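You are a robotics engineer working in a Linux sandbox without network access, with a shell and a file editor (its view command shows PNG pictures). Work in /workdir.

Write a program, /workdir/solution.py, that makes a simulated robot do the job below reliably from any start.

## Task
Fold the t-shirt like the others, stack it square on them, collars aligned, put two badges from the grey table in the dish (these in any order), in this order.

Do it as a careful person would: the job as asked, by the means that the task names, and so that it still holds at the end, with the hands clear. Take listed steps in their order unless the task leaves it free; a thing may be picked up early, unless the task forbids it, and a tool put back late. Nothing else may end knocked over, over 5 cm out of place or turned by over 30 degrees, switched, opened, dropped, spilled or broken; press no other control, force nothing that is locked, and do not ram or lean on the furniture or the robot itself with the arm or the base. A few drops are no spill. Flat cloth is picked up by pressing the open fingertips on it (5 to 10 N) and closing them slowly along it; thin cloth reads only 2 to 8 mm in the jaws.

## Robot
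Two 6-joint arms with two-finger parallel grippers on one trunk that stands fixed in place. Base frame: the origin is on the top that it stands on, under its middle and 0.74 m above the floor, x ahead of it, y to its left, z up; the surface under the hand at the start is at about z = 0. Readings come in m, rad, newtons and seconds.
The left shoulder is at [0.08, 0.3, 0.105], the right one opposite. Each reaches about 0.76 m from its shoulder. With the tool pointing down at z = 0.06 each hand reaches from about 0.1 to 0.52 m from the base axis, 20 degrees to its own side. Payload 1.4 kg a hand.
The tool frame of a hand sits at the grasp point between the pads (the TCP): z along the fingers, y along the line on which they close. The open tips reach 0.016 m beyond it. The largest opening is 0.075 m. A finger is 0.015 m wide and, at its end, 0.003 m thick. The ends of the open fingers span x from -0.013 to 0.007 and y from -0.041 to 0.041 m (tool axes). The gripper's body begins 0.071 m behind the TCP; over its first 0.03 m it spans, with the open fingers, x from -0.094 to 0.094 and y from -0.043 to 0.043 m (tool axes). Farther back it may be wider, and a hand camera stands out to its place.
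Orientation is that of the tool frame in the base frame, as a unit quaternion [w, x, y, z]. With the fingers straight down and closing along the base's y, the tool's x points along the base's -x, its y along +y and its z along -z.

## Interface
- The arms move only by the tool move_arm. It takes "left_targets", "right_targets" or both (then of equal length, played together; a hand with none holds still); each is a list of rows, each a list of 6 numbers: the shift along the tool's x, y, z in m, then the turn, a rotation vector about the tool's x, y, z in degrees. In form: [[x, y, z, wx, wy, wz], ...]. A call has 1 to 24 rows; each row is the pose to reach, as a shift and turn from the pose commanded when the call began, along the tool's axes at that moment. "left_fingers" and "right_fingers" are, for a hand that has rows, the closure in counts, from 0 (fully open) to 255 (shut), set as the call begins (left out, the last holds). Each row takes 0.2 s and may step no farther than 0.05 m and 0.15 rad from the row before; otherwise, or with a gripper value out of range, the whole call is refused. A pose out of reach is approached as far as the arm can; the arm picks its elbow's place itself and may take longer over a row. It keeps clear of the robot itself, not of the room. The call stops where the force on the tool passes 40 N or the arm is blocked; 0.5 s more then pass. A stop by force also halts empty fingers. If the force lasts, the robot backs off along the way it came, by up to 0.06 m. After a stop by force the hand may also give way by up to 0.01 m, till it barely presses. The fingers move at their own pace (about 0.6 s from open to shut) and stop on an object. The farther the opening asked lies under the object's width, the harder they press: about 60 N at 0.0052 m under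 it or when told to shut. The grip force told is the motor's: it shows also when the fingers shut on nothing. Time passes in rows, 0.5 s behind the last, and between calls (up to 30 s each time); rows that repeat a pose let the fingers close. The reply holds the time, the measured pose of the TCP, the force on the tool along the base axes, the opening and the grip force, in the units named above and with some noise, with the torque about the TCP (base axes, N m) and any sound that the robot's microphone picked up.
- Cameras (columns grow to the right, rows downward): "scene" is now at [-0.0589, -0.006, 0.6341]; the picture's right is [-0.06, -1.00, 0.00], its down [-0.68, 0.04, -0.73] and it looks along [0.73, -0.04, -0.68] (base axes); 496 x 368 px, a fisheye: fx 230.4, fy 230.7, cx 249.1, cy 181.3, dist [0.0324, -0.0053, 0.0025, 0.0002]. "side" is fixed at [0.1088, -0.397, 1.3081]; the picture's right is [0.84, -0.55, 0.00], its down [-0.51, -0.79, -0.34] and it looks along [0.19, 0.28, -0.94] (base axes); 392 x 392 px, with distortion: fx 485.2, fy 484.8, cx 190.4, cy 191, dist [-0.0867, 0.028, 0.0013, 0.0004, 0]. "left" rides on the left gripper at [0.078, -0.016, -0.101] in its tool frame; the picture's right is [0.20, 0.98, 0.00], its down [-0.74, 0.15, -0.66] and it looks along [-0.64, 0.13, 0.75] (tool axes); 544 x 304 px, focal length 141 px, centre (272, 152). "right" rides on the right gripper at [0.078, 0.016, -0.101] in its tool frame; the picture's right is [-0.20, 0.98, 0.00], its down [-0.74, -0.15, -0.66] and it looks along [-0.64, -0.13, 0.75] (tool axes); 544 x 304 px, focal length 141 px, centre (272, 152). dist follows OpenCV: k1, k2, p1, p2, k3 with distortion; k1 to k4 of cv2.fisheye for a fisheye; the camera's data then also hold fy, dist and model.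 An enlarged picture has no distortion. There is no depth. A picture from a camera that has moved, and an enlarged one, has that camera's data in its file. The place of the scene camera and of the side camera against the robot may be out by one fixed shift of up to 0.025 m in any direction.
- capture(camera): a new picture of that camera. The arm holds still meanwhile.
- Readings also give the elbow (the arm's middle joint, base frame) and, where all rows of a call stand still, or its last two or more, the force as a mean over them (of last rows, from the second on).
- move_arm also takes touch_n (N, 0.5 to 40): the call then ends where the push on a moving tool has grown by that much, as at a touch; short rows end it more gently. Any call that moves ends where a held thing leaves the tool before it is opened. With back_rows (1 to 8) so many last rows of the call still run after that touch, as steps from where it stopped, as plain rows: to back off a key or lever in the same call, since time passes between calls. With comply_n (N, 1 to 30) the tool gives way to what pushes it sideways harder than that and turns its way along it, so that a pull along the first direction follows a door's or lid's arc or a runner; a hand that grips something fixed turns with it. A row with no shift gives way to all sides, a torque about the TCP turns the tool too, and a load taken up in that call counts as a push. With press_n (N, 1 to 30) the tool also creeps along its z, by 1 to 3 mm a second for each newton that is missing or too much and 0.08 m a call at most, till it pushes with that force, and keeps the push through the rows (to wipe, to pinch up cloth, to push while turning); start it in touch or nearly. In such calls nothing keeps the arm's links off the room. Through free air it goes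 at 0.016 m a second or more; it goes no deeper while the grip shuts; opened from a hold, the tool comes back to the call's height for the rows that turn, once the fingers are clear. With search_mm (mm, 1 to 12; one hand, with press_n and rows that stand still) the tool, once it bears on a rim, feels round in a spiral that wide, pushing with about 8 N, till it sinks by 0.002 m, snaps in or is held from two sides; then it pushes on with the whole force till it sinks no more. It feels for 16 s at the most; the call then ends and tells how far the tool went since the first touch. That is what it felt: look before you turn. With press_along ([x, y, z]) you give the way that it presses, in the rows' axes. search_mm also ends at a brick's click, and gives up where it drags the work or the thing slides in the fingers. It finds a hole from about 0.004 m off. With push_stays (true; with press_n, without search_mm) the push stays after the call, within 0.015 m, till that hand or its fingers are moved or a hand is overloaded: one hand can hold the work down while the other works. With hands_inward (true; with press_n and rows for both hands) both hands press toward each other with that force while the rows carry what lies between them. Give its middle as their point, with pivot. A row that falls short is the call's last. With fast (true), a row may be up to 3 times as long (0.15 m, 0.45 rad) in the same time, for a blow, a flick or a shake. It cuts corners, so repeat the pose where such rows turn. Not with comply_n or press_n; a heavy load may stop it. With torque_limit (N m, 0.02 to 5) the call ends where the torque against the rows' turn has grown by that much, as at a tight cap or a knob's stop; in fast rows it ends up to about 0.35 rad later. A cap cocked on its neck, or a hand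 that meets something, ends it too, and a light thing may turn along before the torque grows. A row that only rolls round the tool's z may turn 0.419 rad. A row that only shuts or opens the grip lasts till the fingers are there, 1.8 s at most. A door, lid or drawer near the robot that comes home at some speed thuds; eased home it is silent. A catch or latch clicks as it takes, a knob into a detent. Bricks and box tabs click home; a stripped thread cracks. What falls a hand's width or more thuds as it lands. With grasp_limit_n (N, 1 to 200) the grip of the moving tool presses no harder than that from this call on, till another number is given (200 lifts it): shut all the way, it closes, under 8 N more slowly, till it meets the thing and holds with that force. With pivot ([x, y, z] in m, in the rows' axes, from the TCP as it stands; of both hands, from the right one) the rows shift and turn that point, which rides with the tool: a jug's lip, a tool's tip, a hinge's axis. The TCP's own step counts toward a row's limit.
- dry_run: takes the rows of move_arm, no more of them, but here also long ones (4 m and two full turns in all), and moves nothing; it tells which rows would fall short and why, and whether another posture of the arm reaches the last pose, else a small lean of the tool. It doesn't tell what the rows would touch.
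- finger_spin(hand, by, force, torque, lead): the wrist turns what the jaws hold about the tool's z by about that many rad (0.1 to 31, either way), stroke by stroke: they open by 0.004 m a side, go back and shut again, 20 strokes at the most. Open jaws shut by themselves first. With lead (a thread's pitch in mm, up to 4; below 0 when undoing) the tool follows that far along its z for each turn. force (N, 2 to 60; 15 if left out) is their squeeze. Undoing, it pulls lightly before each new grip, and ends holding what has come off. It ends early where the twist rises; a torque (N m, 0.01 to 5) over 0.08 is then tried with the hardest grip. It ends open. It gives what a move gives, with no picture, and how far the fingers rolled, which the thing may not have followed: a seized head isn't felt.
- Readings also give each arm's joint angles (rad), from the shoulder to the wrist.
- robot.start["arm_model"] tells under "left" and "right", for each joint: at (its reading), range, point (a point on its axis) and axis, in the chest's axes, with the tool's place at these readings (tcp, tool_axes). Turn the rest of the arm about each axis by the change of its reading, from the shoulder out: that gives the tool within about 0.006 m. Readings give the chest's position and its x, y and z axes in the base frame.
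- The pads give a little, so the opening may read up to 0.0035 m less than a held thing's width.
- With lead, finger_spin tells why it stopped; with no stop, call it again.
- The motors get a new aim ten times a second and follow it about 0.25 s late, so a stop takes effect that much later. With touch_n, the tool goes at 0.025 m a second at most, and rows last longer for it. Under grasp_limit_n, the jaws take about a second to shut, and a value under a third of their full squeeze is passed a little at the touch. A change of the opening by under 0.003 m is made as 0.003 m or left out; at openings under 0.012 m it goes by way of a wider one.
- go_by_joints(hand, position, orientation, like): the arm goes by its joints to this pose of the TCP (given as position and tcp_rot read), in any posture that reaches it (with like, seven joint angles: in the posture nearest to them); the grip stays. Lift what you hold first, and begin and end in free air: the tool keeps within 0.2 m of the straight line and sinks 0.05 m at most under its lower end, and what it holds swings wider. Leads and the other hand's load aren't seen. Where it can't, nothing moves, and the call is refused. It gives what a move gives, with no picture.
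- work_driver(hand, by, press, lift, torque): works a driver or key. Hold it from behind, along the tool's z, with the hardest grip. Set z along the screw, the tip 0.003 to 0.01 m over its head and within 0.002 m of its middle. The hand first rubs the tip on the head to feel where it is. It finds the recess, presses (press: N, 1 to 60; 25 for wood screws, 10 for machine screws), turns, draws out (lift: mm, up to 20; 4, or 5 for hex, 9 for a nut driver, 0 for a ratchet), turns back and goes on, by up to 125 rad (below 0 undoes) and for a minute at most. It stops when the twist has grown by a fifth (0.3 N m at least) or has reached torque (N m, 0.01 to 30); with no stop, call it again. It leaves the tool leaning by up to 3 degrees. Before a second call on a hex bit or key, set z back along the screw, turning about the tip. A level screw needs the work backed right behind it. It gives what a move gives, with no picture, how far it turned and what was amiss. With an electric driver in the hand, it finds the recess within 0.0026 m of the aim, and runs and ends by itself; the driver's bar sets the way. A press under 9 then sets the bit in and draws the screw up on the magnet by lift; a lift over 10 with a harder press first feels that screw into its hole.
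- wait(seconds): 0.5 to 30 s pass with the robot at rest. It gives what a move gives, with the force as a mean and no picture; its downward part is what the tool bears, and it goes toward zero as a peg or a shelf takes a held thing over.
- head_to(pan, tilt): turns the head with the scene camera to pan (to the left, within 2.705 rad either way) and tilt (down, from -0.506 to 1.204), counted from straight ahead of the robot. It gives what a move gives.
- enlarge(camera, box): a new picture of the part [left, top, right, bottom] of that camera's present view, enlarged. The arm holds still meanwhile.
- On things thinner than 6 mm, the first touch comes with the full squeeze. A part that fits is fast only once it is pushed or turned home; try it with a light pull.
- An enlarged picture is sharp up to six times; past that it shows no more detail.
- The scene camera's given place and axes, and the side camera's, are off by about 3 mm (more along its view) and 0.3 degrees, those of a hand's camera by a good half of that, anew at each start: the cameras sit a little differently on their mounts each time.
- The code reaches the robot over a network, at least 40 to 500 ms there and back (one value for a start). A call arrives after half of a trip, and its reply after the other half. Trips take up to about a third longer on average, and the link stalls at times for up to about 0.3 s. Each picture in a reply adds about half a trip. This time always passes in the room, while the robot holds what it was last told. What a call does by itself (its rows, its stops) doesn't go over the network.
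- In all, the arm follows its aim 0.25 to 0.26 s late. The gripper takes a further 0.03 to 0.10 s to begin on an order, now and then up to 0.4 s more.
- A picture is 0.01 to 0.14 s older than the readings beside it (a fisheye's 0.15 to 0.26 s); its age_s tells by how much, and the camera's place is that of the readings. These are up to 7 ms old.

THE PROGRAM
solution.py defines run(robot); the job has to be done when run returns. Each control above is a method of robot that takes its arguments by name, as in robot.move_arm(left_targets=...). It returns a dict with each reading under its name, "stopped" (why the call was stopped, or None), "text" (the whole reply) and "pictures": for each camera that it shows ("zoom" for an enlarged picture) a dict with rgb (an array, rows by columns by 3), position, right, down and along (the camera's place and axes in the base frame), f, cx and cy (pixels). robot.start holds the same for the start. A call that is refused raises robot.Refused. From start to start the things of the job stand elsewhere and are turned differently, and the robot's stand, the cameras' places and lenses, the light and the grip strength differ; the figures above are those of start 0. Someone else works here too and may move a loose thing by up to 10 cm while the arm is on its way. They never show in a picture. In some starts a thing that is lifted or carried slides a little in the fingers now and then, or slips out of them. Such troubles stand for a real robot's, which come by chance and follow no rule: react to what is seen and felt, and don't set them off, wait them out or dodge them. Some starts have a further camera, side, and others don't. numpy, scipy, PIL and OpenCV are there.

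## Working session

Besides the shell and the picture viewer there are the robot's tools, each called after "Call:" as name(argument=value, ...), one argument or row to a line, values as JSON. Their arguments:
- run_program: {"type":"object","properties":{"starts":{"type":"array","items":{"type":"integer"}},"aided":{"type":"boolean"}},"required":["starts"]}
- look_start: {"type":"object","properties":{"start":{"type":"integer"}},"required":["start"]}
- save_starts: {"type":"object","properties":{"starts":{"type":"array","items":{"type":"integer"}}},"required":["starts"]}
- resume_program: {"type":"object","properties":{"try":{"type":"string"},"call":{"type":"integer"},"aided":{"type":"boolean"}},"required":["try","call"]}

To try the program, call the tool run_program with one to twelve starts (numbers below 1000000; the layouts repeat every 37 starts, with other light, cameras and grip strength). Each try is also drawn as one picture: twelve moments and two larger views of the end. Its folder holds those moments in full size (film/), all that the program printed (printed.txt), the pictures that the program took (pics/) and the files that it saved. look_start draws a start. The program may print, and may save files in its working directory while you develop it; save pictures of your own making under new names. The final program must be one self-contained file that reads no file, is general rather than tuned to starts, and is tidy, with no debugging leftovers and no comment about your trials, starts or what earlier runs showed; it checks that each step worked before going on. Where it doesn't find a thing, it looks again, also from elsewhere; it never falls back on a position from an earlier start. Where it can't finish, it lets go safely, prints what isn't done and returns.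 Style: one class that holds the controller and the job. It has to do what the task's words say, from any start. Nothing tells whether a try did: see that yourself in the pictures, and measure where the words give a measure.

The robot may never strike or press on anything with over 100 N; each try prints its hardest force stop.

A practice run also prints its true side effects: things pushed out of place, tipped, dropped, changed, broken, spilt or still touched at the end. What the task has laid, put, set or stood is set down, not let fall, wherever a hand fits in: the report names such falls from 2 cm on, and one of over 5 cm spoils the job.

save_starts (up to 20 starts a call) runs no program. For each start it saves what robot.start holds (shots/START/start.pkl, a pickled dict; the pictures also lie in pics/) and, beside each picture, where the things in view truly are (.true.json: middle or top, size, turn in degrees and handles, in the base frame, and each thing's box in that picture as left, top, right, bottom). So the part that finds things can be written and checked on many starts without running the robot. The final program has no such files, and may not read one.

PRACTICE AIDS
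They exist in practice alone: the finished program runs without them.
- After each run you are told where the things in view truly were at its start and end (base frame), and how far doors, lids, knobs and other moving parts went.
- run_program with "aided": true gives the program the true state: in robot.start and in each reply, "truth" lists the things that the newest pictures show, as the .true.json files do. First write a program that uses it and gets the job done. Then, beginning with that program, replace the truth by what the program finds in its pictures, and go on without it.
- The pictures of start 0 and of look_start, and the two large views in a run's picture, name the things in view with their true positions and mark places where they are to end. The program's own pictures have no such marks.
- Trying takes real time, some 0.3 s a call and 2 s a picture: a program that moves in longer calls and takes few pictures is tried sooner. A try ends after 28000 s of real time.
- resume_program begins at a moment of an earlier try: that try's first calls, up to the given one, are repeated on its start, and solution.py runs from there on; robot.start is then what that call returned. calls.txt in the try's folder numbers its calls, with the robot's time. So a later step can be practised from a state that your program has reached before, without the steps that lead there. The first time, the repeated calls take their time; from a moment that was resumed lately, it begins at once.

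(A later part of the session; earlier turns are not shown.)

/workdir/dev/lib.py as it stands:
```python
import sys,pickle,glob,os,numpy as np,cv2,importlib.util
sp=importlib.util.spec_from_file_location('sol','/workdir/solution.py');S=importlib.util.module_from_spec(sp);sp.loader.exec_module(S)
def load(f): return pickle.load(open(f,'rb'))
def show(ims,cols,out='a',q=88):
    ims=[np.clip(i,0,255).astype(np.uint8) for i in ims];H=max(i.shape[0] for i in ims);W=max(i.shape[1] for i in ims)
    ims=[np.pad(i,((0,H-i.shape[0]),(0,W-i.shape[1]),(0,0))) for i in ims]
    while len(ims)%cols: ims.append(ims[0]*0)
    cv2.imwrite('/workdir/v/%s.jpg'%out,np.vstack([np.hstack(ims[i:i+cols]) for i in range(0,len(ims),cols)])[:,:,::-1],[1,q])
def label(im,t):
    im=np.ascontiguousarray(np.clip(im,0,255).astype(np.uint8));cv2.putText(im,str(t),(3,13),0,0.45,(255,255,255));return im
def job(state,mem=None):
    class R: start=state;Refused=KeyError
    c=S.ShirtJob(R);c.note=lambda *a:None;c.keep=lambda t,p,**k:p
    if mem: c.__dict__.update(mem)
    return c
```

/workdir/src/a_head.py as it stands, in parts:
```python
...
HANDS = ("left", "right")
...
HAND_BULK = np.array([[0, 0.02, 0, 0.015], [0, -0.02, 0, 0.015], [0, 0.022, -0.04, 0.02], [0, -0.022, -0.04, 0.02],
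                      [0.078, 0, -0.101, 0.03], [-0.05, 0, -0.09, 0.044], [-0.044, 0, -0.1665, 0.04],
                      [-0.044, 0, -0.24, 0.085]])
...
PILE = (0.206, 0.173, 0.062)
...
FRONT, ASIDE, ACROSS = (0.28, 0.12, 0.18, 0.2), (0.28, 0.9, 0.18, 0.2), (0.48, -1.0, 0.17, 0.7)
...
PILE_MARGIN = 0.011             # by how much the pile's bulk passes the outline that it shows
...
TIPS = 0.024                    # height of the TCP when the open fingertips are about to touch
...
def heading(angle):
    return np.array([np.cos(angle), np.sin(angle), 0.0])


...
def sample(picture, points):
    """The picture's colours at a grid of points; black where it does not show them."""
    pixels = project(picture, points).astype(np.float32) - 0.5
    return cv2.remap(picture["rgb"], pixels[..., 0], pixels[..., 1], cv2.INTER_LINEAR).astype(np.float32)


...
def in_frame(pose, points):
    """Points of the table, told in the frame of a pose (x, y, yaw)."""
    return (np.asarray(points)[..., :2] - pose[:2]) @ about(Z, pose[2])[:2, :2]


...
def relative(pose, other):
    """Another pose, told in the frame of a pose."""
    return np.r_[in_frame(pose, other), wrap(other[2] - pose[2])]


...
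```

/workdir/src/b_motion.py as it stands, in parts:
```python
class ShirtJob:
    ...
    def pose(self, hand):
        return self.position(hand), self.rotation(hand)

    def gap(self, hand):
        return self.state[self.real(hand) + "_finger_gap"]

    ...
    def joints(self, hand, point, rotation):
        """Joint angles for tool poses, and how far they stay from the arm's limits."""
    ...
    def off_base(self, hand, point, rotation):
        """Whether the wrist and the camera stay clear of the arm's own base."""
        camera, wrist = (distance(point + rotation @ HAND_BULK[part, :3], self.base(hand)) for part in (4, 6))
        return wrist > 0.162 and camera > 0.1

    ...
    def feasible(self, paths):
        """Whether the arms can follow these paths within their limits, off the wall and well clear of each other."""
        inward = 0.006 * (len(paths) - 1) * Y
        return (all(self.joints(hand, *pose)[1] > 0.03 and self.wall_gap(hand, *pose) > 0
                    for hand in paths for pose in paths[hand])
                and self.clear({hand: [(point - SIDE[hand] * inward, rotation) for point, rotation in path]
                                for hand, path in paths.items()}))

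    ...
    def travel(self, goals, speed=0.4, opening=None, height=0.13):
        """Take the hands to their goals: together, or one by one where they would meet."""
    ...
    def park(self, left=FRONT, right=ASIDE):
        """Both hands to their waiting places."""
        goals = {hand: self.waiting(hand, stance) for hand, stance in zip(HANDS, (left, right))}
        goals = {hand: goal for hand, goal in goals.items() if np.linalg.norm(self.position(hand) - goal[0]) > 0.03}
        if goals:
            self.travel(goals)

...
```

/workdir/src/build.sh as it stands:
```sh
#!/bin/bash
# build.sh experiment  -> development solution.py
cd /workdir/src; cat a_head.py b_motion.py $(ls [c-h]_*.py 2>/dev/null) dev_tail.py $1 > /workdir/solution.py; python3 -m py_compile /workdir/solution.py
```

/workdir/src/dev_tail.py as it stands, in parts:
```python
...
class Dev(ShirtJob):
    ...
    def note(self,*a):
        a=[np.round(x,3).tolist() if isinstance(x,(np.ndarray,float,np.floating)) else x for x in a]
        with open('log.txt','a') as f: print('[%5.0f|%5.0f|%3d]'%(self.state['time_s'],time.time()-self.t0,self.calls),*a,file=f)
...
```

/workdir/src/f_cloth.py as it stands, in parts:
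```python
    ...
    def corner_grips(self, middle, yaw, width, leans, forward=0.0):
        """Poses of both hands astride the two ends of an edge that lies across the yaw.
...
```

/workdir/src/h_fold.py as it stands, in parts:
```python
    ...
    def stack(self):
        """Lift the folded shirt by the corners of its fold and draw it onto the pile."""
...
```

```bash
cd /workdir/runs; for s in 22 26 34; do tail -7 048_start$s/log.txt | cut -c18-420; done
```

```text
 [-0.118, 0.043, 0.0] [0.149, 0.701, -0.473] 0.1 margins [0.19, 0.16, 0.12, 0.08, 0.09, 0.08, 0.32] wall [0.425, 0.304, 0.183, 0.087, 0.041, 0.023, 0.018] [1.53, 0.708, 1.256, 1.219, 1.48, -1.137] True 
 [-0.118, -0.011, 0.0] [0.125, 0.653, -0.473] 0.1 margins [0.19, 0.17, 0.14, 0.1, 0.08, 0.17, 0.43] wall [0.425, 0.307, 0.194, 0.109, 0.071, 0.066, 0.066] [1.588, 0.515, 1.568, 1.106, 1.483, -1.078] True 
 [0.118, 0.0, 3.142] [0.34, 0.555, 2.668] 0.1 margins [0.19, 0.16, 0.12, 0.06, 0.08, 0.11, 0.37] wall [0.425, 0.394, 0.352, 0.302, 0.241, 0.237, 0.237] [0.556, 0.61, 1.419, 1.165, 1.656, 1.027] True 
 [-0.044, 0.102, 4.712] [0.242, 0.72, 4.239] 0.1 margins [0.19, 0.22, 0.22, 0.17, 0.12, 0.13, 0.09] wall [0.425, 0.34, 0.24, 0.135, 0.045, 0.036, 0.005] [1.151, 1.038, 0.628, 1.375, 1.578, 0.054] True 
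 [0.0, 0.102, 4.712] [0.281, 0.7, 4.239] 0.1 margins [0.19, 0.22, 0.22, 0.17, 0.13, 0.14, -0.0] wall [0.425, 0.345, 0.251, 0.151, 0.063, 0.053, 0.019] [1.07, 1.085, 0.539, 1.437, 1.567, -0.027] True 
 [0.044, 0.102, 4.712] [0.32, 0.68, 4.239] 0.1 margins [0.19, 0.22, 0.22, 0.16, 0.08, 0.1, 0.04] wall [0.425, 0.351, 0.262, 0.166, 0.081, 0.069, 0.041] [0.989, 1.064, 0.58, 1.398, 1.557, -0.107] True 
 [0.0, -0.102, 1.571] [0.188, 0.518, 1.098] 0.1 margins [0.19, 0.22, 0.24, 0.26, 0.26, 0.27, 0.27] wall [0.425, 0.388, 0.35, 0.297, 0.259, 0.259, 0.259] [0.829, -0.224, 2.414, 0.855, 1.597, 1.789] True 
 [-0.118, 0.043, 0.0] [0.36, 0.509, 2.93] 0.1 margins [0.17, 0.15, 0.1, 0.07, 0.08, 0.08, 0.31] wall [0.428, 0.4, 0.364, 0.323, 0.281, 0.271, 0.269] [0.47, 0.66, 1.337, 1.222, 1.633, 0.678] True 
 [-0.118, -0.011, 0.0] [0.371, 0.562, 2.93] 0.1 margins [0.17, 0.16, 0.13, 0.06, 0.07, 0.09, 0.2] wall [0.428, 0.393, 0.348, 0.293, 0.239, 0.23, 0.216] [0.561, 0.824, 1.057, 1.333, 1.64, 0.77] True 
 [0.118, 0.0, 3.142] [0.138, 0.6, 6.072] 0.1 margins [0.17, 0.17, 0.18, 0.18, 0.18, 0.29, 0.57] wall [0.428, 0.316, 0.221, 0.16, 0.14, 0.14, 0.14] [1.573, 0.247, 1.945, 0.97, 1.473, -1.357] True 
 [-0.044, 0.102, 4.712] [0.275, 0.467, 7.642] 0.1 margins [0.17, 0.2, 0.23, 0.25, 0.11, 0.11, 0.11] wall [0.428, 0.421, 0.375, 0.33, 0.299, 0.299, 0.299] [0.396, -0.114, 2.333, 0.865, 1.653, 1.948] True 
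 [0.0, 0.102, 4.712] [0.232, 0.476, 7.642] 0.1 margins [0.17, 0.2, 0.23, 0.24, 0.14, 0.14, 0.14] wall [0.428, 0.413, 0.368, 0.322, 0.291, 0.291, 0.291] [0.514, -0.237, 2.431, 0.881, 1.645, 1.924] True 
 [0.044, 0.102, 4.712] [0.189, 0.485, 7.642] 0.1 margins [0.17, 0.2, 0.23, 0.25, 0.18, 0.18, 0.18] wall [0.428, 0.402, 0.361, 0.306, 0.286, 0.286, 0.286] [0.67, -0.34, 2.5, 0.905, 1.634, 1.88] True 
 [0.0, -0.102, 1.571] [0.275, 0.675, 4.501] 0.1 margins [0.17, 0.19, 0.17, 0.1, 0.08, 0.1, 0.06] wall [0.428, 0.343, 0.246, 0.144, 0.061, 0.048, 0.015] [1.1, 1.038, 0.645, 1.475, 1.542, -0.258] True 
 [-0.118, 0.043, 0.0] [0.149, 0.276, 0.016] -0.2 margins [0.2, 0.22, 0.25, 0.27, -0.1, -0.03, 0.18] wall [0.034, 0.078, 0.067, 0.069, -0.101, -0.086, -0.006] [-0.652, -0.693, 2.638, 1.352, 1.449, 1.709] False left hand would fall short: row 5, 6, 7 (row 5: joint 4 at its end (1 is at the shoulder); short by 0.035 m and 0.14 rad; no clear posture reaches the last pose from here)
 [-0.118, -0.011, 0.0] [0.15, 0.223, 0.016] -0.2 margins [0.2, 0.22, 0.25, 0.28, 0.01, 0.06, 0.14] wall [0.034, 0.081, 0.071, 0.054, -0.091, -0.08, -0.025] [-0.968, -0.617, 2.601, 1.268, 1.407, 1.92] False left hand would fall short: row 5, 6, 7 (row 5: the arm would meet the robot's body; short by 0.01 m and 0.052 rad; no clear posture reaches the last pose from here)
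 [0.118, 0.0, 3.142] [0.386, 0.237, 3.158] 0.1 margins [0.2, 0.16, 0.1, 0.08, 0.08, 0.06, 0.32] wall [0.034, 0.049, 0.068, 0.091, 0.105, 0.109, 0.11] [-0.15, 0.612, 1.417, 1.212, 1.554, -0.165] True 
 [-0.044, 0.102, 4.712] [0.222, 0.337, 4.728] -0.2 margins [0.2, 0.21, 0.22, 0.23, 0.17, 0.28, 0.58] wall [0.034, 0.018, 0.005, -0.008, 0.006, 0.006, 0.006] [0.394, -0.353, 2.467, 0.954, 1.754, -1.186] True 
 [0.0, 0.102, 4.712] [0.266, 0.337, 4.728] -0.2 margins [0.2, 0.21, 0.22, 0.22, 0.21, 0.32, 0.62] wall [0.034, 0.021, 0.01, 0.003, 0.006, 0.006, 0.006] [0.319, -0.169, 2.335, 0.916, 1.759, -1.262] True 
 [0.044, 0.102, 4.712] [0.31, 0.338, 4.728] -0.2 margins [0.2, 0.21, 0.22, 0.22, 0.23, 0.34, 0.63] wall [0.034, 0.022, 0.012, 0.006, 0.005, 0.005, 0.005] [0.268, 0.0, 2.182, 0.91, 1.762, -1.314] True 
 [0.0, -0.102, 1.571] [0.269, 0.133, 1.587] 0.1 margins [0.2, 0.18, 0.16, 0.14, 0.12, 0.23, 0.5] wall [0.034, 0.091, 0.106, 0.124, 0.143, 0.144, 0.156] [-0.864, 0.288, 1.893, 1.038, 1.634, 0.688] True 
```

```bash
cd /workdir/runs; grep -vE "banned" 047_start26/log.txt | tail -22 | cut -c1-250 | head -12; echo; grep -A7 "stacking" 047_start6/log.txt | cut -c1-420; grep -E "pile seen" 047_start6/log.txt | tail -1 | cut -c1-100; tail -4 047_start6/log.txt | cut -c1-300; echo; sed -n '/package/,$p' 047_start20/log.txt | grep -E "pile seen|push|FAIL" | cut -c1-130 | sed -E 's/\|[ 0-9]+\|/|/'
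```

```text
[  690| 2919|488] pile seen [0.221, 0.426, 0.82] 0.6 []
[  690| 2926|491] push [-0.011, -0.102, 1.571] [-0.0, 0.156, 0.8] [[-0.06, 0.08, -0.96], [-0.06, 0.08, -0.94]]
[  697| 2932|493] stop l p[0.299, 0.336, 0.055] f[-1.2, 0.6, 4.6] gap0.0750
[  697| 2932|493] FAIL return_pile the arm stopped: stopped in row 4 (right hand): the force on the tool passed its limit at 56 N (the readings are from after the stop); the commanded pose is now the measured one
[  703| 2942|500] things [0.278, -0.316, 1.584] [[0.388, -0.279, 0.123], [0.475, -0.28, 3.096]] 0.0 [('d', 0.279, -0.313, 0.015, -1.57), ('b', 0.39, -0.278, 0.008, -3.12), ('b', 0.479, -0.279, 0.008, -0.0)]
[  711| 2953|507] took r p[0.39, -0.28, 0.022] f[1.4, -0.5, 2.7] gap0.0622
[  716| 2961|511] put r p[0.365, -0.236, 0.023] f[-1.3, 0.0, 1.1] gap0.0622
[  721| 2968|515] things [0.278, -0.316, 1.581] [[0.366, -0.238, 2.216], [0.475, -0.28, 3.096]] 0.0 [('d', 0.279, -0.313, 0.015, -1.57), ('b', 0.367, -0.237, 0.008, 2.23), ('b', 0.479, -0.279, 0.008, -0.0)]
[  728| 2979|522] took r p[0.475, -0.282, 0.021] f[4.0, -0.6, 3.3] gap0.0334
[  734| 2990|526] put r p[0.255, -0.199, 0.021] f[-0.9, 1.0, 3.3] gap0.0334
[  738| 2998|530] things [0.278, -0.316, 1.584] [[0.259, -0.204, 3.151], [0.366, -0.238, 2.218]] 0.0 [('d', 0.279, -0.313, 0.015, -1.57), ('b', 0.367, -0.237, 0.008, 2.23), ('b', 0.259, -0.203, 0.008, 0.03)]
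[  746| 3010|537] took r p[0.228, -0.318, 0.028] f[-0.6, 0.2, 2.5] gap0.0023

[  328| 1405|214] stacking 214
[  328| 1406|215] package [0.334, -0.04, -0.04] 0.221 0.186 fill 0.899 bulge 0.013 letters 0.121 -0.01 0.055 0.003 0.003 [[0.27, -0.06, 0.0], [0.28, 0.0, 0.01], [0.38, 0.04, 0.02], [0.39, -0.09, 0.02], [0.23, -0.05, 0.01]] 215
[  341| 1512|220] pinch l p[0.429, 0.033, 0.024] f[3.1, -1.8, 7.0] gap0.0060 r p[0.424, -0.11, 0.02] f[-0.9, -0.3, 2.8] gap0.0088
[  348| 1582|223] short l p[0.216, 0.362, 0.304] f[0.8, -0.2, 1.8] gap0.0055 r p[0.208, 0.2, 0.302] f[-0.5, -7.6, -6.7] gap0.0085 ['left hand out of reach, approached as far as the arm can: row 13 (row 13: joint 4 at its end (1 is at the shoulder); short by 0.005 m and 0.017 rad)']
[  348| 1582|223] FAIL stack the arm fell short
[  363| 1710|231] FAIL stack the shirt's print does not show
[  368| 1714|236] FAIL fold_and_stack the shirt's print does not show
[  374| 1722|243] pile seen [0.339, 0.274, -0.044] 1.0 [(0.333, 0.277, -0.05), (0.33, 0.276, -0.05), (0.336, 0.272, -0.07)]
[  398| 1746|257] pile seen [0.327, 0.251, 0.366] 1.0 [(0.321, 0.252, 0.38), (0.319, 0.251, 0.38), (
[  488| 1859|344] took r p[0.42, -0.408, 0.021] f[3.0, -1.1, 3.4] gap0.0329
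[  495| 1871|348] put r p[0.124, -0.503, 0.027] f[0.1, 0.0, 3.3] gap0.0328
[  506| 1884|356] things [0.146, -0.514, -0.518] [] 1.71 [('b', 0.121, -0.521, 0.012, 1.06), ('b', 0.168, -0.536, 0.012, 1.12)]
[  510| 1888|357] done [('d', 0.145, -0.516, 0.015, -0.54), ('b', 0.121, -0.521, 0.012, 1.06), ('b', 0.168, -0.536, 0.012, 1.12)] [(0.321, 0.252, 0.38), (0.319, 0.251, 0.38), (0.326, 0.25, 0.37)] [[0.29, -0.08, 0.0], [0.28, 0.0, 0.0], [0.28, 0.0, 0.04], [0.27, -0.09, 0.04], [0.25, -0.08, 0.0]]

[  449|285] pile seen [0.3, 0.285, -0.127] 1.0 [(0.295, 0.289, -0.14), (0.29, 0.288, -0.12), (0.295, 0.286, -0.14)]
[  449|286] push [-0.044, 0.102, 4.712] [0.072, -0.143, 0.128] [[0.08, 0.13, 1.03], [0.03, -0.1, 1.83]]
[  464|292] pile seen [0.298, 0.137, -0.077] 1.0 [(0.292, 0.142, -0.05), (0.288, 0.142, -0.05), (0.293, 0.137, -0.09)]
[  464|293] push [-0.041, -0.102, 1.571] [0.055, 0.129, 0.0] [[-0.08, 0.06, -0.7], [-0.04, 0.09, -1.15]]
[  476|299] pile seen [0.328, 0.255, -0.201] 1.0 [(0.323, 0.263, -0.21), (0.319, 0.263, -0.21), (0.323, 0.253, -0.23)]
[  476|300] push [-0.041, 0.102, 4.712] [0.029, -0.074, 0.144] [[0.0, 0.0, 1.12], [0.0, -0.1, 1.59]]
[  488|306] pile seen [0.317, 0.177, -0.103] 1.0 [(0.312, 0.183, -0.1), (0.308, 0.183, -0.1), (0.313, 0.177, -0.12)]
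[  488|307] push [-0.036, -0.102, 1.571] [0.029, 0.075, 0.064] [[-0.06, 0.08, -0.86], [-0.05, 0.09, -1.07]]
[  500|313] pile seen [0.336, 0.24, -0.167] 1.0 [(0.331, 0.248, -0.17), (0.328, 0.249, -0.17), (0.331, 0.238, -0.19)]
[  500|314] push [0.001, -0.102, 1.571] [0.006, 0.019, 0.14] [[-0.04, 0.09, -1.18], [-0.04, 0.09, -1.13]]
[  511|320] pile seen [0.34, 0.249, -0.181] 1.0 [(0.334, 0.258, -0.17), (0.33, 0.259, -0.17), (0.334, 0.248, -0.19)]
[  511|321] push [-0.044, 0.102, 4.712] [0.023, -0.055, 0.18] [[0.0, 0.0, 1.17], [0.0, -0.1, 1.6]]
[  523|327] pile seen [0.334, 0.19, -0.057] 1.0 [(0.328, 0.194, -0.05), (0.324, 0.194, -0.05), (0.329, 0.19, -0.07)]
[  523|328] push [-0.036, -0.102, 1.571] [0.022, 0.056, 0.048] [[-0.06, 0.08, -0.89], [-0.05, 0.09, -1.04]]
[  534|334] pile seen [0.344, 0.234, -0.149] 1.0 [(0.338, 0.242, -0.14), (0.335, 0.242, -0.14), (0.339, 0.233, -0.16)]
[  534|335] push [-0.0, -0.102, 1.571] [0.005, 0.019, 0.1] [[-0.04, 0.09, -1.16], [-0.04, 0.09, -1.14]]
[  545|341] pile seen [0.347, 0.247, -0.198] 1.0 [(0.341, 0.255, -0.19), (0.338, 0.256, -0.19), (0.342, 0.246, -0.21)]
[  545|342] push [0.01, -0.102, 1.571] [0.003, 0.02, 0.1] [[-0.03, 0.09, -1.26], [-0.03, 0.09, -1.23]]
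[  554|346] FAIL fetch_pile the pile did not get to its place
[  562|354] pile seen [0.351, 0.261, -0.224] 1.0 [(0.345, 0.268, -0.23), (0.342, 0.268, -0.23), (0.345, 0.259, -0.23)]
[  562|355] push [-0.015, 0.102, 4.712] [0.011, -0.079, 0.064] [[0.0, 0.0, 1.14], [-0.01, -0.1, 1.47]]
[  574|361] pile seen [0.333, 0.188, -0.212] 1.0 [(0.328, 0.195, -0.21), (0.325, 0.196, -0.21), (0.329, 0.188, -0.23)]
[  574|362] push [-0.012, -0.102, 1.571] [0.014, 0.079, 0.24] [[-0.05, 0.09, -1.07], [-0.05, 0.09, -1.1]]
[  586|368] pile seen [0.349, 0.252, -0.108] 1.0 [(0.342, 0.258, -0.12), (0.34, 0.258, -0.12), (0.344, 0.251, -0.12)]
[  618|386] pile seen [0.349, 0.251, -0.111] 1.0 [(0.342, 0.258, -0.12), (0.34, 0.258, -0.12), (0.344, 0.251, -0.12)]
[  618|387] push [0.118, 0.005, 3.142] [-0.04, -0.001, 0.032] [[-0.1, -0.0, 0.03], [-0.1, -0.01, 0.05]]
[  629|393] pile seen [0.323, 0.259, -0.171] 1.0 [(0.318, 0.267, -0.17), (0.315, 0.268, -0.17), (0.319, 0.258, -0.19)]
[  629|394] push [0.023, 0.102, 4.712] [-0.018, -0.057, 0.18] [[0.0, 0.0, 1.22], [-0.0, -0.1, 1.55]]
[  641|400] pile seen [0.309, 0.208, -0.024] 1.0 [(0.304, 0.212, -0.03), (0.301, 0.212, -0.03), (0.305, 0.209, -0.05)]
```

```bash
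cd /workdir/dev; cat > t_push.py <<'E'
from lib import *
import re,ast
np.set_printoptions(precision=3,suppress=True,linewidth=200)
R=[]
for f in sorted(glob.glob('/workdir/runs/0[3-9]*_start*/log.txt')):
    if len(sys.argv)>1 and f.split('/')[3][:3]<sys.argv[1]: continue
    last=None;p=None
    for l in open(f):
        m=re.search(r'pile seen (\[.*?\]) (\S+)',l)
        if m:
            now=np.array(ast.literal_eval(m.group(1)))
            if p is not None and float(m.group(2))>0.85:
                ct,co,ang=p;act=S.relative(last,now);fr=np.array([0,0,ct[2]])
                off=S.in_frame(fr,ct)[1]
                R.append((f.split('/')[3],round(ct[2]/1.571)%2,off,*S.in_frame(fr,co),co[2],*S.in_frame(fr,act),act[2],np.hypot(*ang[0][:2])*np.sign(1)))
            last=now if float(m.group(2))>0.85 else None;p=None
        m=re.search(r' push (\[.*?\]) (\[.*?\]) (\[\[.*\]\])',l)
        if m and last is not None: p=[np.array(ast.literal_eval(g)) for g in m.groups()]
        if ' stop ' in l: p=None
A=np.array([r[1:] for r in R],float);A=A[A[:,5]>0.005];print(len(A))
for name,c in (('along',5),('side',6),('turn',7)):
    Xm=np.c_[A[:,2],A[:,3],A[:,4],A[:,1]*A[:,2],np.ones(len(A))];w=np.linalg.lstsq(Xm,A[:,c],rcond=None)[0]
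    print(name,'= (along,side,turn,off*along,1)',w,'rms',np.std(Xm@w-A[:,c]).round(3),'raw',np.std(A[:,c]-A[:,c-3]).round(3))
print(A[A[:,2]>0.09][:,:8][-40:])
E
python3 t_push.py
```

```text
104
along = (along,side,turn,off*along,1) [ 0.998 -0.363 -0.002 -4.465 -0.005] rms 0.005 raw 0.007
side = (along,side,turn,off*along,1) [-0.011  0.926  0.031  6.331 -0.   ] rms 0.004 raw 0.015
turn = (along,side,turn,off*along,1) [ 0.073  1.767  0.804 18.063 -0.025] rms 0.058 raw 0.07
[[ 1.    -0.021  0.117  0.025  0.216  0.117  0.016  0.18 ]
 [ 0.     0.028  0.097 -0.024 -0.08   0.095 -0.008 -0.061]
 [ 0.    -0.019  0.116  0.023  0.6    0.107  0.03   0.416]
 [ 1.    -0.021  0.136  0.031  0.252  0.136  0.021  0.209]
 [ 0.     0.005  0.1   -0.004 -0.08   0.094 -0.006 -0.084]
 [ 0.    -0.019  0.116  0.023  0.6    0.107  0.028  0.402]
 [ 1.    -0.021  0.136  0.031  0.252  0.135  0.021  0.21 ]
 [ 0.     0.005  0.1   -0.004 -0.08   0.095 -0.006 -0.055]
 [ 0.    -0.044  0.127  0.058  0.252  0.133  0.02   0.17 ]
 [ 1.     0.021  0.191 -0.055 -0.36   0.192 -0.034 -0.269]
 [ 1.    -0.021  0.136  0.031  0.252  0.137  0.019  0.232]
 [ 0.    -0.007  0.1    0.006 -0.08   0.092  0.005 -0.098]
 [ 1.    -0.021  0.117  0.025  0.216  0.105  0.016  0.139]
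 [ 1.     0.021  0.322 -0.146 -0.648  0.337 -0.121 -0.635]
 [ 1.     0.009  0.277  0.014  0.504  0.243  0.049  0.457]
 [ 1.     0.03   0.134 -0.041  0.     0.12  -0.027 -0.038]
 [ 1.     0.021  0.191 -0.055 -0.36   0.19  -0.033 -0.256]
 [ 1.     0.009  0.199 -0.004  0.36   0.179  0.023  0.338]
 [ 1.    -0.021  0.136  0.031  0.252  0.135  0.022  0.216]
 [ 0.     0.016  0.099 -0.014 -0.08   0.095 -0.009 -0.062]
 [ 1.    -0.044  0.143  0.072  0.128  0.147  0.017  0.05 ]
 [ 1.     0.041  0.129 -0.055  0.     0.12  -0.021 -0.124]
 [ 1.     0.041  0.092 -0.038 -0.18   0.085 -0.011 -0.176]
 [ 1.    -0.023  0.097  0.025 -0.3    0.079 -0.002 -0.34 ]
 [ 0.     0.007  0.153 -0.031 -0.8    0.144 -0.042 -0.668]
 [ 0.    -0.03   0.097  0.026 -0.08   0.09   0.008 -0.085]
 [ 1.     0.038  0.199 -0.125 -0.72   0.216 -0.099 -0.709]
 [ 1.     0.009  0.314  0.028  0.576  0.289  0.047  0.606]
 [ 1.    -0.041  0.129  0.055  0.     0.12   0.024  0.057]]
```

```bash
cd /workdir/src; cat > x5.py <<'E'
def run(robot):
    c=Dev(robot);c.park(FRONT,FRONT)
    span,leans=0.16,(0.2,0.7)
    c.travel(c.corner_grips(np.array([0.33,0.0,0.3]),0,span,leans,0.5))
    for yaw in (-0.9,-0.6,-0.3,0,0.3,0.6,0.9):
        c.note('yaw',yaw)
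        for x in (0.42,0.39,0.36,0.33,0.30,0.27):
            out=''
            for y in (0.34,0.31,0.28,0.25,0.22,0.19,0.16):
                def over(ahead,z,forward): return c.corner_grips(np.array([x,y,PILE[2]+z])+ahead*heading(yaw),yaw,span,leans,forward)
                near,far=-PILE[0]/2-PILE_MARGIN,0.11-0.034
                P=[over(near-0.015,0.24,0.5),over(near-0.015,0.19,0.4),over(near+0.06,0.155,0.3),over(near+0.14,0.095,0.1),over(far,TIPS+0.008,0)]
                paths={h:[p[h] for p in P] for h in HANDS}
                m=min(float(c.joints(h,*p)[1]) for h in HANDS for p in paths[h])
                tilt=max(abs(np.arctan2(p[1][:,2]@heading(yaw),-p[1][2,2])-f) for h in HANDS for p,f in zip(paths[h],(0.5,0.4,0.3,0.1,0)))
                ob=all(c.off_base(h,*p) for h in HANDS for p in paths[h])
                ok=m>0.03 and c.feasible(paths)
                why='' if ok else 'J' if m<=0.03 else 'A' if 'other arm' in c.state['text'] else 'B' if 'body' in c.state['text'] else '?'
                out+=' %s%s%.1f '%(why or '+',' ' if ob else 'b',tilt)
            c.note(x,out)
    c.note('wall',[(y,round(float(max((over(near+0.14,0.095,0.1)['left'][0]+HAND_BULK[:,:3]@over(near+0.14,0.095,0.1)['left'][1].T)[:,1]+HAND_BULK[:,3])),3)) for y,yaw,x in ((0.16,0,0.36),)])
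E
./build.sh x5.py
```

```text
(no output)
```

Call:
run_program(
  starts=[1],
  aided=true,
)

```text
start 1: the program ran to its end; ended at 65 s after 170 calls; force stops 0; side effects: none; picture: runs/049_start1/film.png
truly, at the start (base frame, m): yellow t-shirt middle [0.327, 0.207, 0.022], its own corners (two of the hem, then the upper outer ends) [[0.366, 0.247, 0.003], [0.325, 0.2, 0.002], [0.274, 0.253, 0.001], [0.409, 0.115, 0.001]], the middle of its top edge [0.296, 0.158, 0.002], 21% lying open; badge middle [0.219, -0.21, 0.008], turned 29.0 degrees; badge dish top [0.24, -0.051, 0.004], turned -53.0 degrees; badge middle [0.348, -0.262, 0.008], turned 105.0 degrees; dish middle [0.24, -0.051, 0.015], turned -53.0 degrees; folded yellow t-shirt middle [0.286, 0.646, 0.052], turned 63.0 degrees; folded yellow t-shirt middle [0.281, 0.64, 0.031], turned 64.0 degrees; folded yellow t-shirt middle [0.289, 0.643, 0.01], turned 62.0 degrees
truly, at the end (base frame, m): yellow t-shirt middle [0.327, 0.207, 0.022], its own corners (two of the hem, then the upper outer ends) [[0.366, 0.247, 0.003], [0.325, 0.2, 0.002], [0.274, 0.253, 0.001], [0.409, 0.115, 0.001]], the middle of its top edge [0.296, 0.158, 0.002], 21% lying open; badge middle [0.219, -0.21, 0.008], turned 29.0 degrees; badge dish top [0.24, -0.051, 0.004], turned -53.0 degrees; badge middle [0.348, -0.262, 0.008], turned 105.0 degrees; dish middle [0.24, -0.051, 0.015], turned -53.0 degrees
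```

```bash
cd /workdir/runs; cut -c18- 049_start1/log.txt
```

```text
 yaw -0.9
 0.42  J 2.4  J 2.1  A 1.5  A 0.7  A 0.3  A 0.2  + 0.2 
 0.39  J 2.5  A 2.1  A 1.3  A 0.5  + 0.2  A 0.2  + 0.2 
 0.36  J 2.6  A 2.0  A 1.0  A 0.3  A 0.2  A 0.3  A 0.3 
 0.33  J 3.4  A 2.1  A 0.6  A 0.3  A 0.3  Ab0.3  Ab0.3 
 0.3  J 2.7  A 2.2  A 0.5  A 0.3  Ab0.4  Ab0.4  +b0.4 
 0.27  J 2.5  A 2.6  Ab0.6  Ab0.4  Ab0.7  Ab1.0  Jb1.1 
 yaw -0.6
 0.42  A 1.4  A 0.9  A 0.5  + 0.3  + 0.2  + 0.2  + 0.2 
 0.39  A 1.3  A 0.8  A 0.5  + 0.3  + 0.3  + 0.2  + 0.2 
 0.36  A 1.2  A 0.7  A 0.4  +b0.3  +b0.3  +b0.3  +b0.3 
 0.33  A 1.1  A 0.6  Ab0.4  Ab0.4  +b0.4  +b0.4  +b0.4 
 0.3  A 1.0  Ab0.5  Ab0.6  Ab0.9  Jb0.5  Jb0.5  Jb0.4 
 0.27  Ab0.9  Ab0.5  Jb0.8  Jb0.5  Jb0.4  Jb0.4  Jb0.4 
 yaw -0.3
 0.42  + 0.6  + 0.4  + 0.3  + 0.2  + 0.2  +b0.1  + 0.1 
 0.39  + 0.6  + 0.4  +b0.3  +b0.3  +b0.2  +b0.2  +b0.1 
 0.36  Ab0.5  +b0.3  +b0.3  +b0.3  +b0.3  +b0.2  +b0.2 
 0.33  Ab0.5  Ab0.4  Jb1.3  Jb0.4  Jb0.4  Jb0.3  +b0.2 
 0.3  Ab0.7  Jb0.5  Jb0.4  Jb0.4  Jb0.3  Jb0.3  Jb0.2 
 0.27  Jb0.8  Jb0.4  Jb0.3  Jb0.2  Jb0.2  Jb1.9  Jb0.1 
 yaw 0
 0.42  +b0.5  +b0.4  +b0.3  +b0.2  +b0.2  +b0.1  +b0.1 
 0.39  +b0.4  +b0.3  +b0.2  +b0.2  +b0.1  +b0.1  +b0.1 
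 0.36  +b0.3  +b0.3  Jb0.3  +b0.2  +b0.2  +b0.2  +b0.1 
 0.33  Jb1.3  Jb0.4  Jb0.3  Jb0.2  Jb0.1  Jb0.2  +b0.3 
 0.3  Jb0.4  Jb0.3  Jb0.2  Jb1.9  Jb0.1  Jb0.2  Jb0.2 
 0.27  Jb0.3  Jb0.2  Jb0.2  Jb1.8  Jb0.1  Jb0.1  Jb0.0 
 yaw 0.3
 0.42  +b1.2  +b0.9  +b0.7  +b0.6  +b0.5  + 0.4  + 0.4 
 0.39  +b0.9  +b0.7  +b0.5  +b0.4  +b0.4  +b0.3  +b0.2 
 0.36  +b0.7  Jb0.5  Jb0.4  +b0.3  +b0.4  +b0.3  +b0.2 
 0.33  Jb0.5  Jb0.4  Jb0.3  Jb0.2  Jb0.2  Jb0.3  Jb0.4 
 0.3  Jb1.8  Jb1.9  Jb2.0  Jb0.1  Jb0.1  Jb0.1  Jb0.2 
 0.27  Jb0.3  Jb1.8  Jb2.0  Jb0.2  Jb0.1  Jb0.1  Jb0.1 
 yaw 0.6
 0.42  Jb1.6  +b1.4  +b1.1  +b1.0  + 0.8  + 0.7  + 0.7 
 0.39  Jb1.7  +b1.2  +b1.0  +b0.8  +b0.7  +b0.6  + 0.5 
 0.36  Jb1.2  Jb1.0  Jb0.8  Jb0.7  Jb0.6  +b0.5  +b0.4 
 0.33  Jb1.0  Jb0.8  Jb0.7  Jb0.6  Jb0.5  Jb0.4  +b0.4 
 0.3  Jb0.9  Jb0.7  Jb0.6  Jb0.5  Jb0.4  Jb0.3  Jb0.2 
 0.27  Jb0.7  Jb0.6  Jb0.5  Jb0.4  Jb0.3  Jb0.2  Jb0.1 
 yaw 0.9
 0.42  J 1.6  J 1.6  + 1.6  + 1.2  + 1.1  + 0.9  + 0.9 
 0.39  Jb1.6  Jb1.6  +b1.3  +b1.1  + 1.0  + 0.9  + 0.8 
 0.36  Jb1.6  Jb1.3  Jb1.1  +b1.0  +b0.9  + 0.8  + 0.7 
 0.33  Jb1.5  Jb1.2  Jb1.0  Jb0.9  Jb0.8  +b0.7  + 0.6 
 0.3  Jb1.3  Jb1.0  Jb0.9  Jb0.8  Jb0.7  Jb0.6  +b0.5 
 0.27  Jb1.1  Jb0.9  Jb0.8  Jb0.7  Jb0.6  Jb0.5  +b0.4 
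 wall [(0.16, 0.314)]
```

```bash
cd /workdir/dev; cat > t2.py <<'E'
from lib import *
pic,st,mem,_=load(glob.glob('/workdir/runs/047_start5/k62_stack.pkl')[0]);c=job(st,mem)
p,R=c.pose('left');ims=[]
for y in (0.015,-0.015):
    u,v=np.meshgrid(np.arange(-0.1,0.1,0.0005),np.arange(-0.12,0.04,0.0005))
    P=p+np.stack([u,0*u+y,v],-1)@R.T
    im=np.clip(S.sample(pic,P)*1.8,0,255).astype(np.uint8).copy()
    for k in range(0,400,20): cv2.line(im,(k,310),(k,320),(255,0,0))
    for k in range(0,320,20): cv2.line(im,(0,k),(10,k),(255,0,0))
    cv2.circle(im,(200,240),2,(255,0,0),-1);ims.append(im)
show(ims,2,'a');print(c.gap('left'))
E
python3 t2.py
```

```text
0.0282
```

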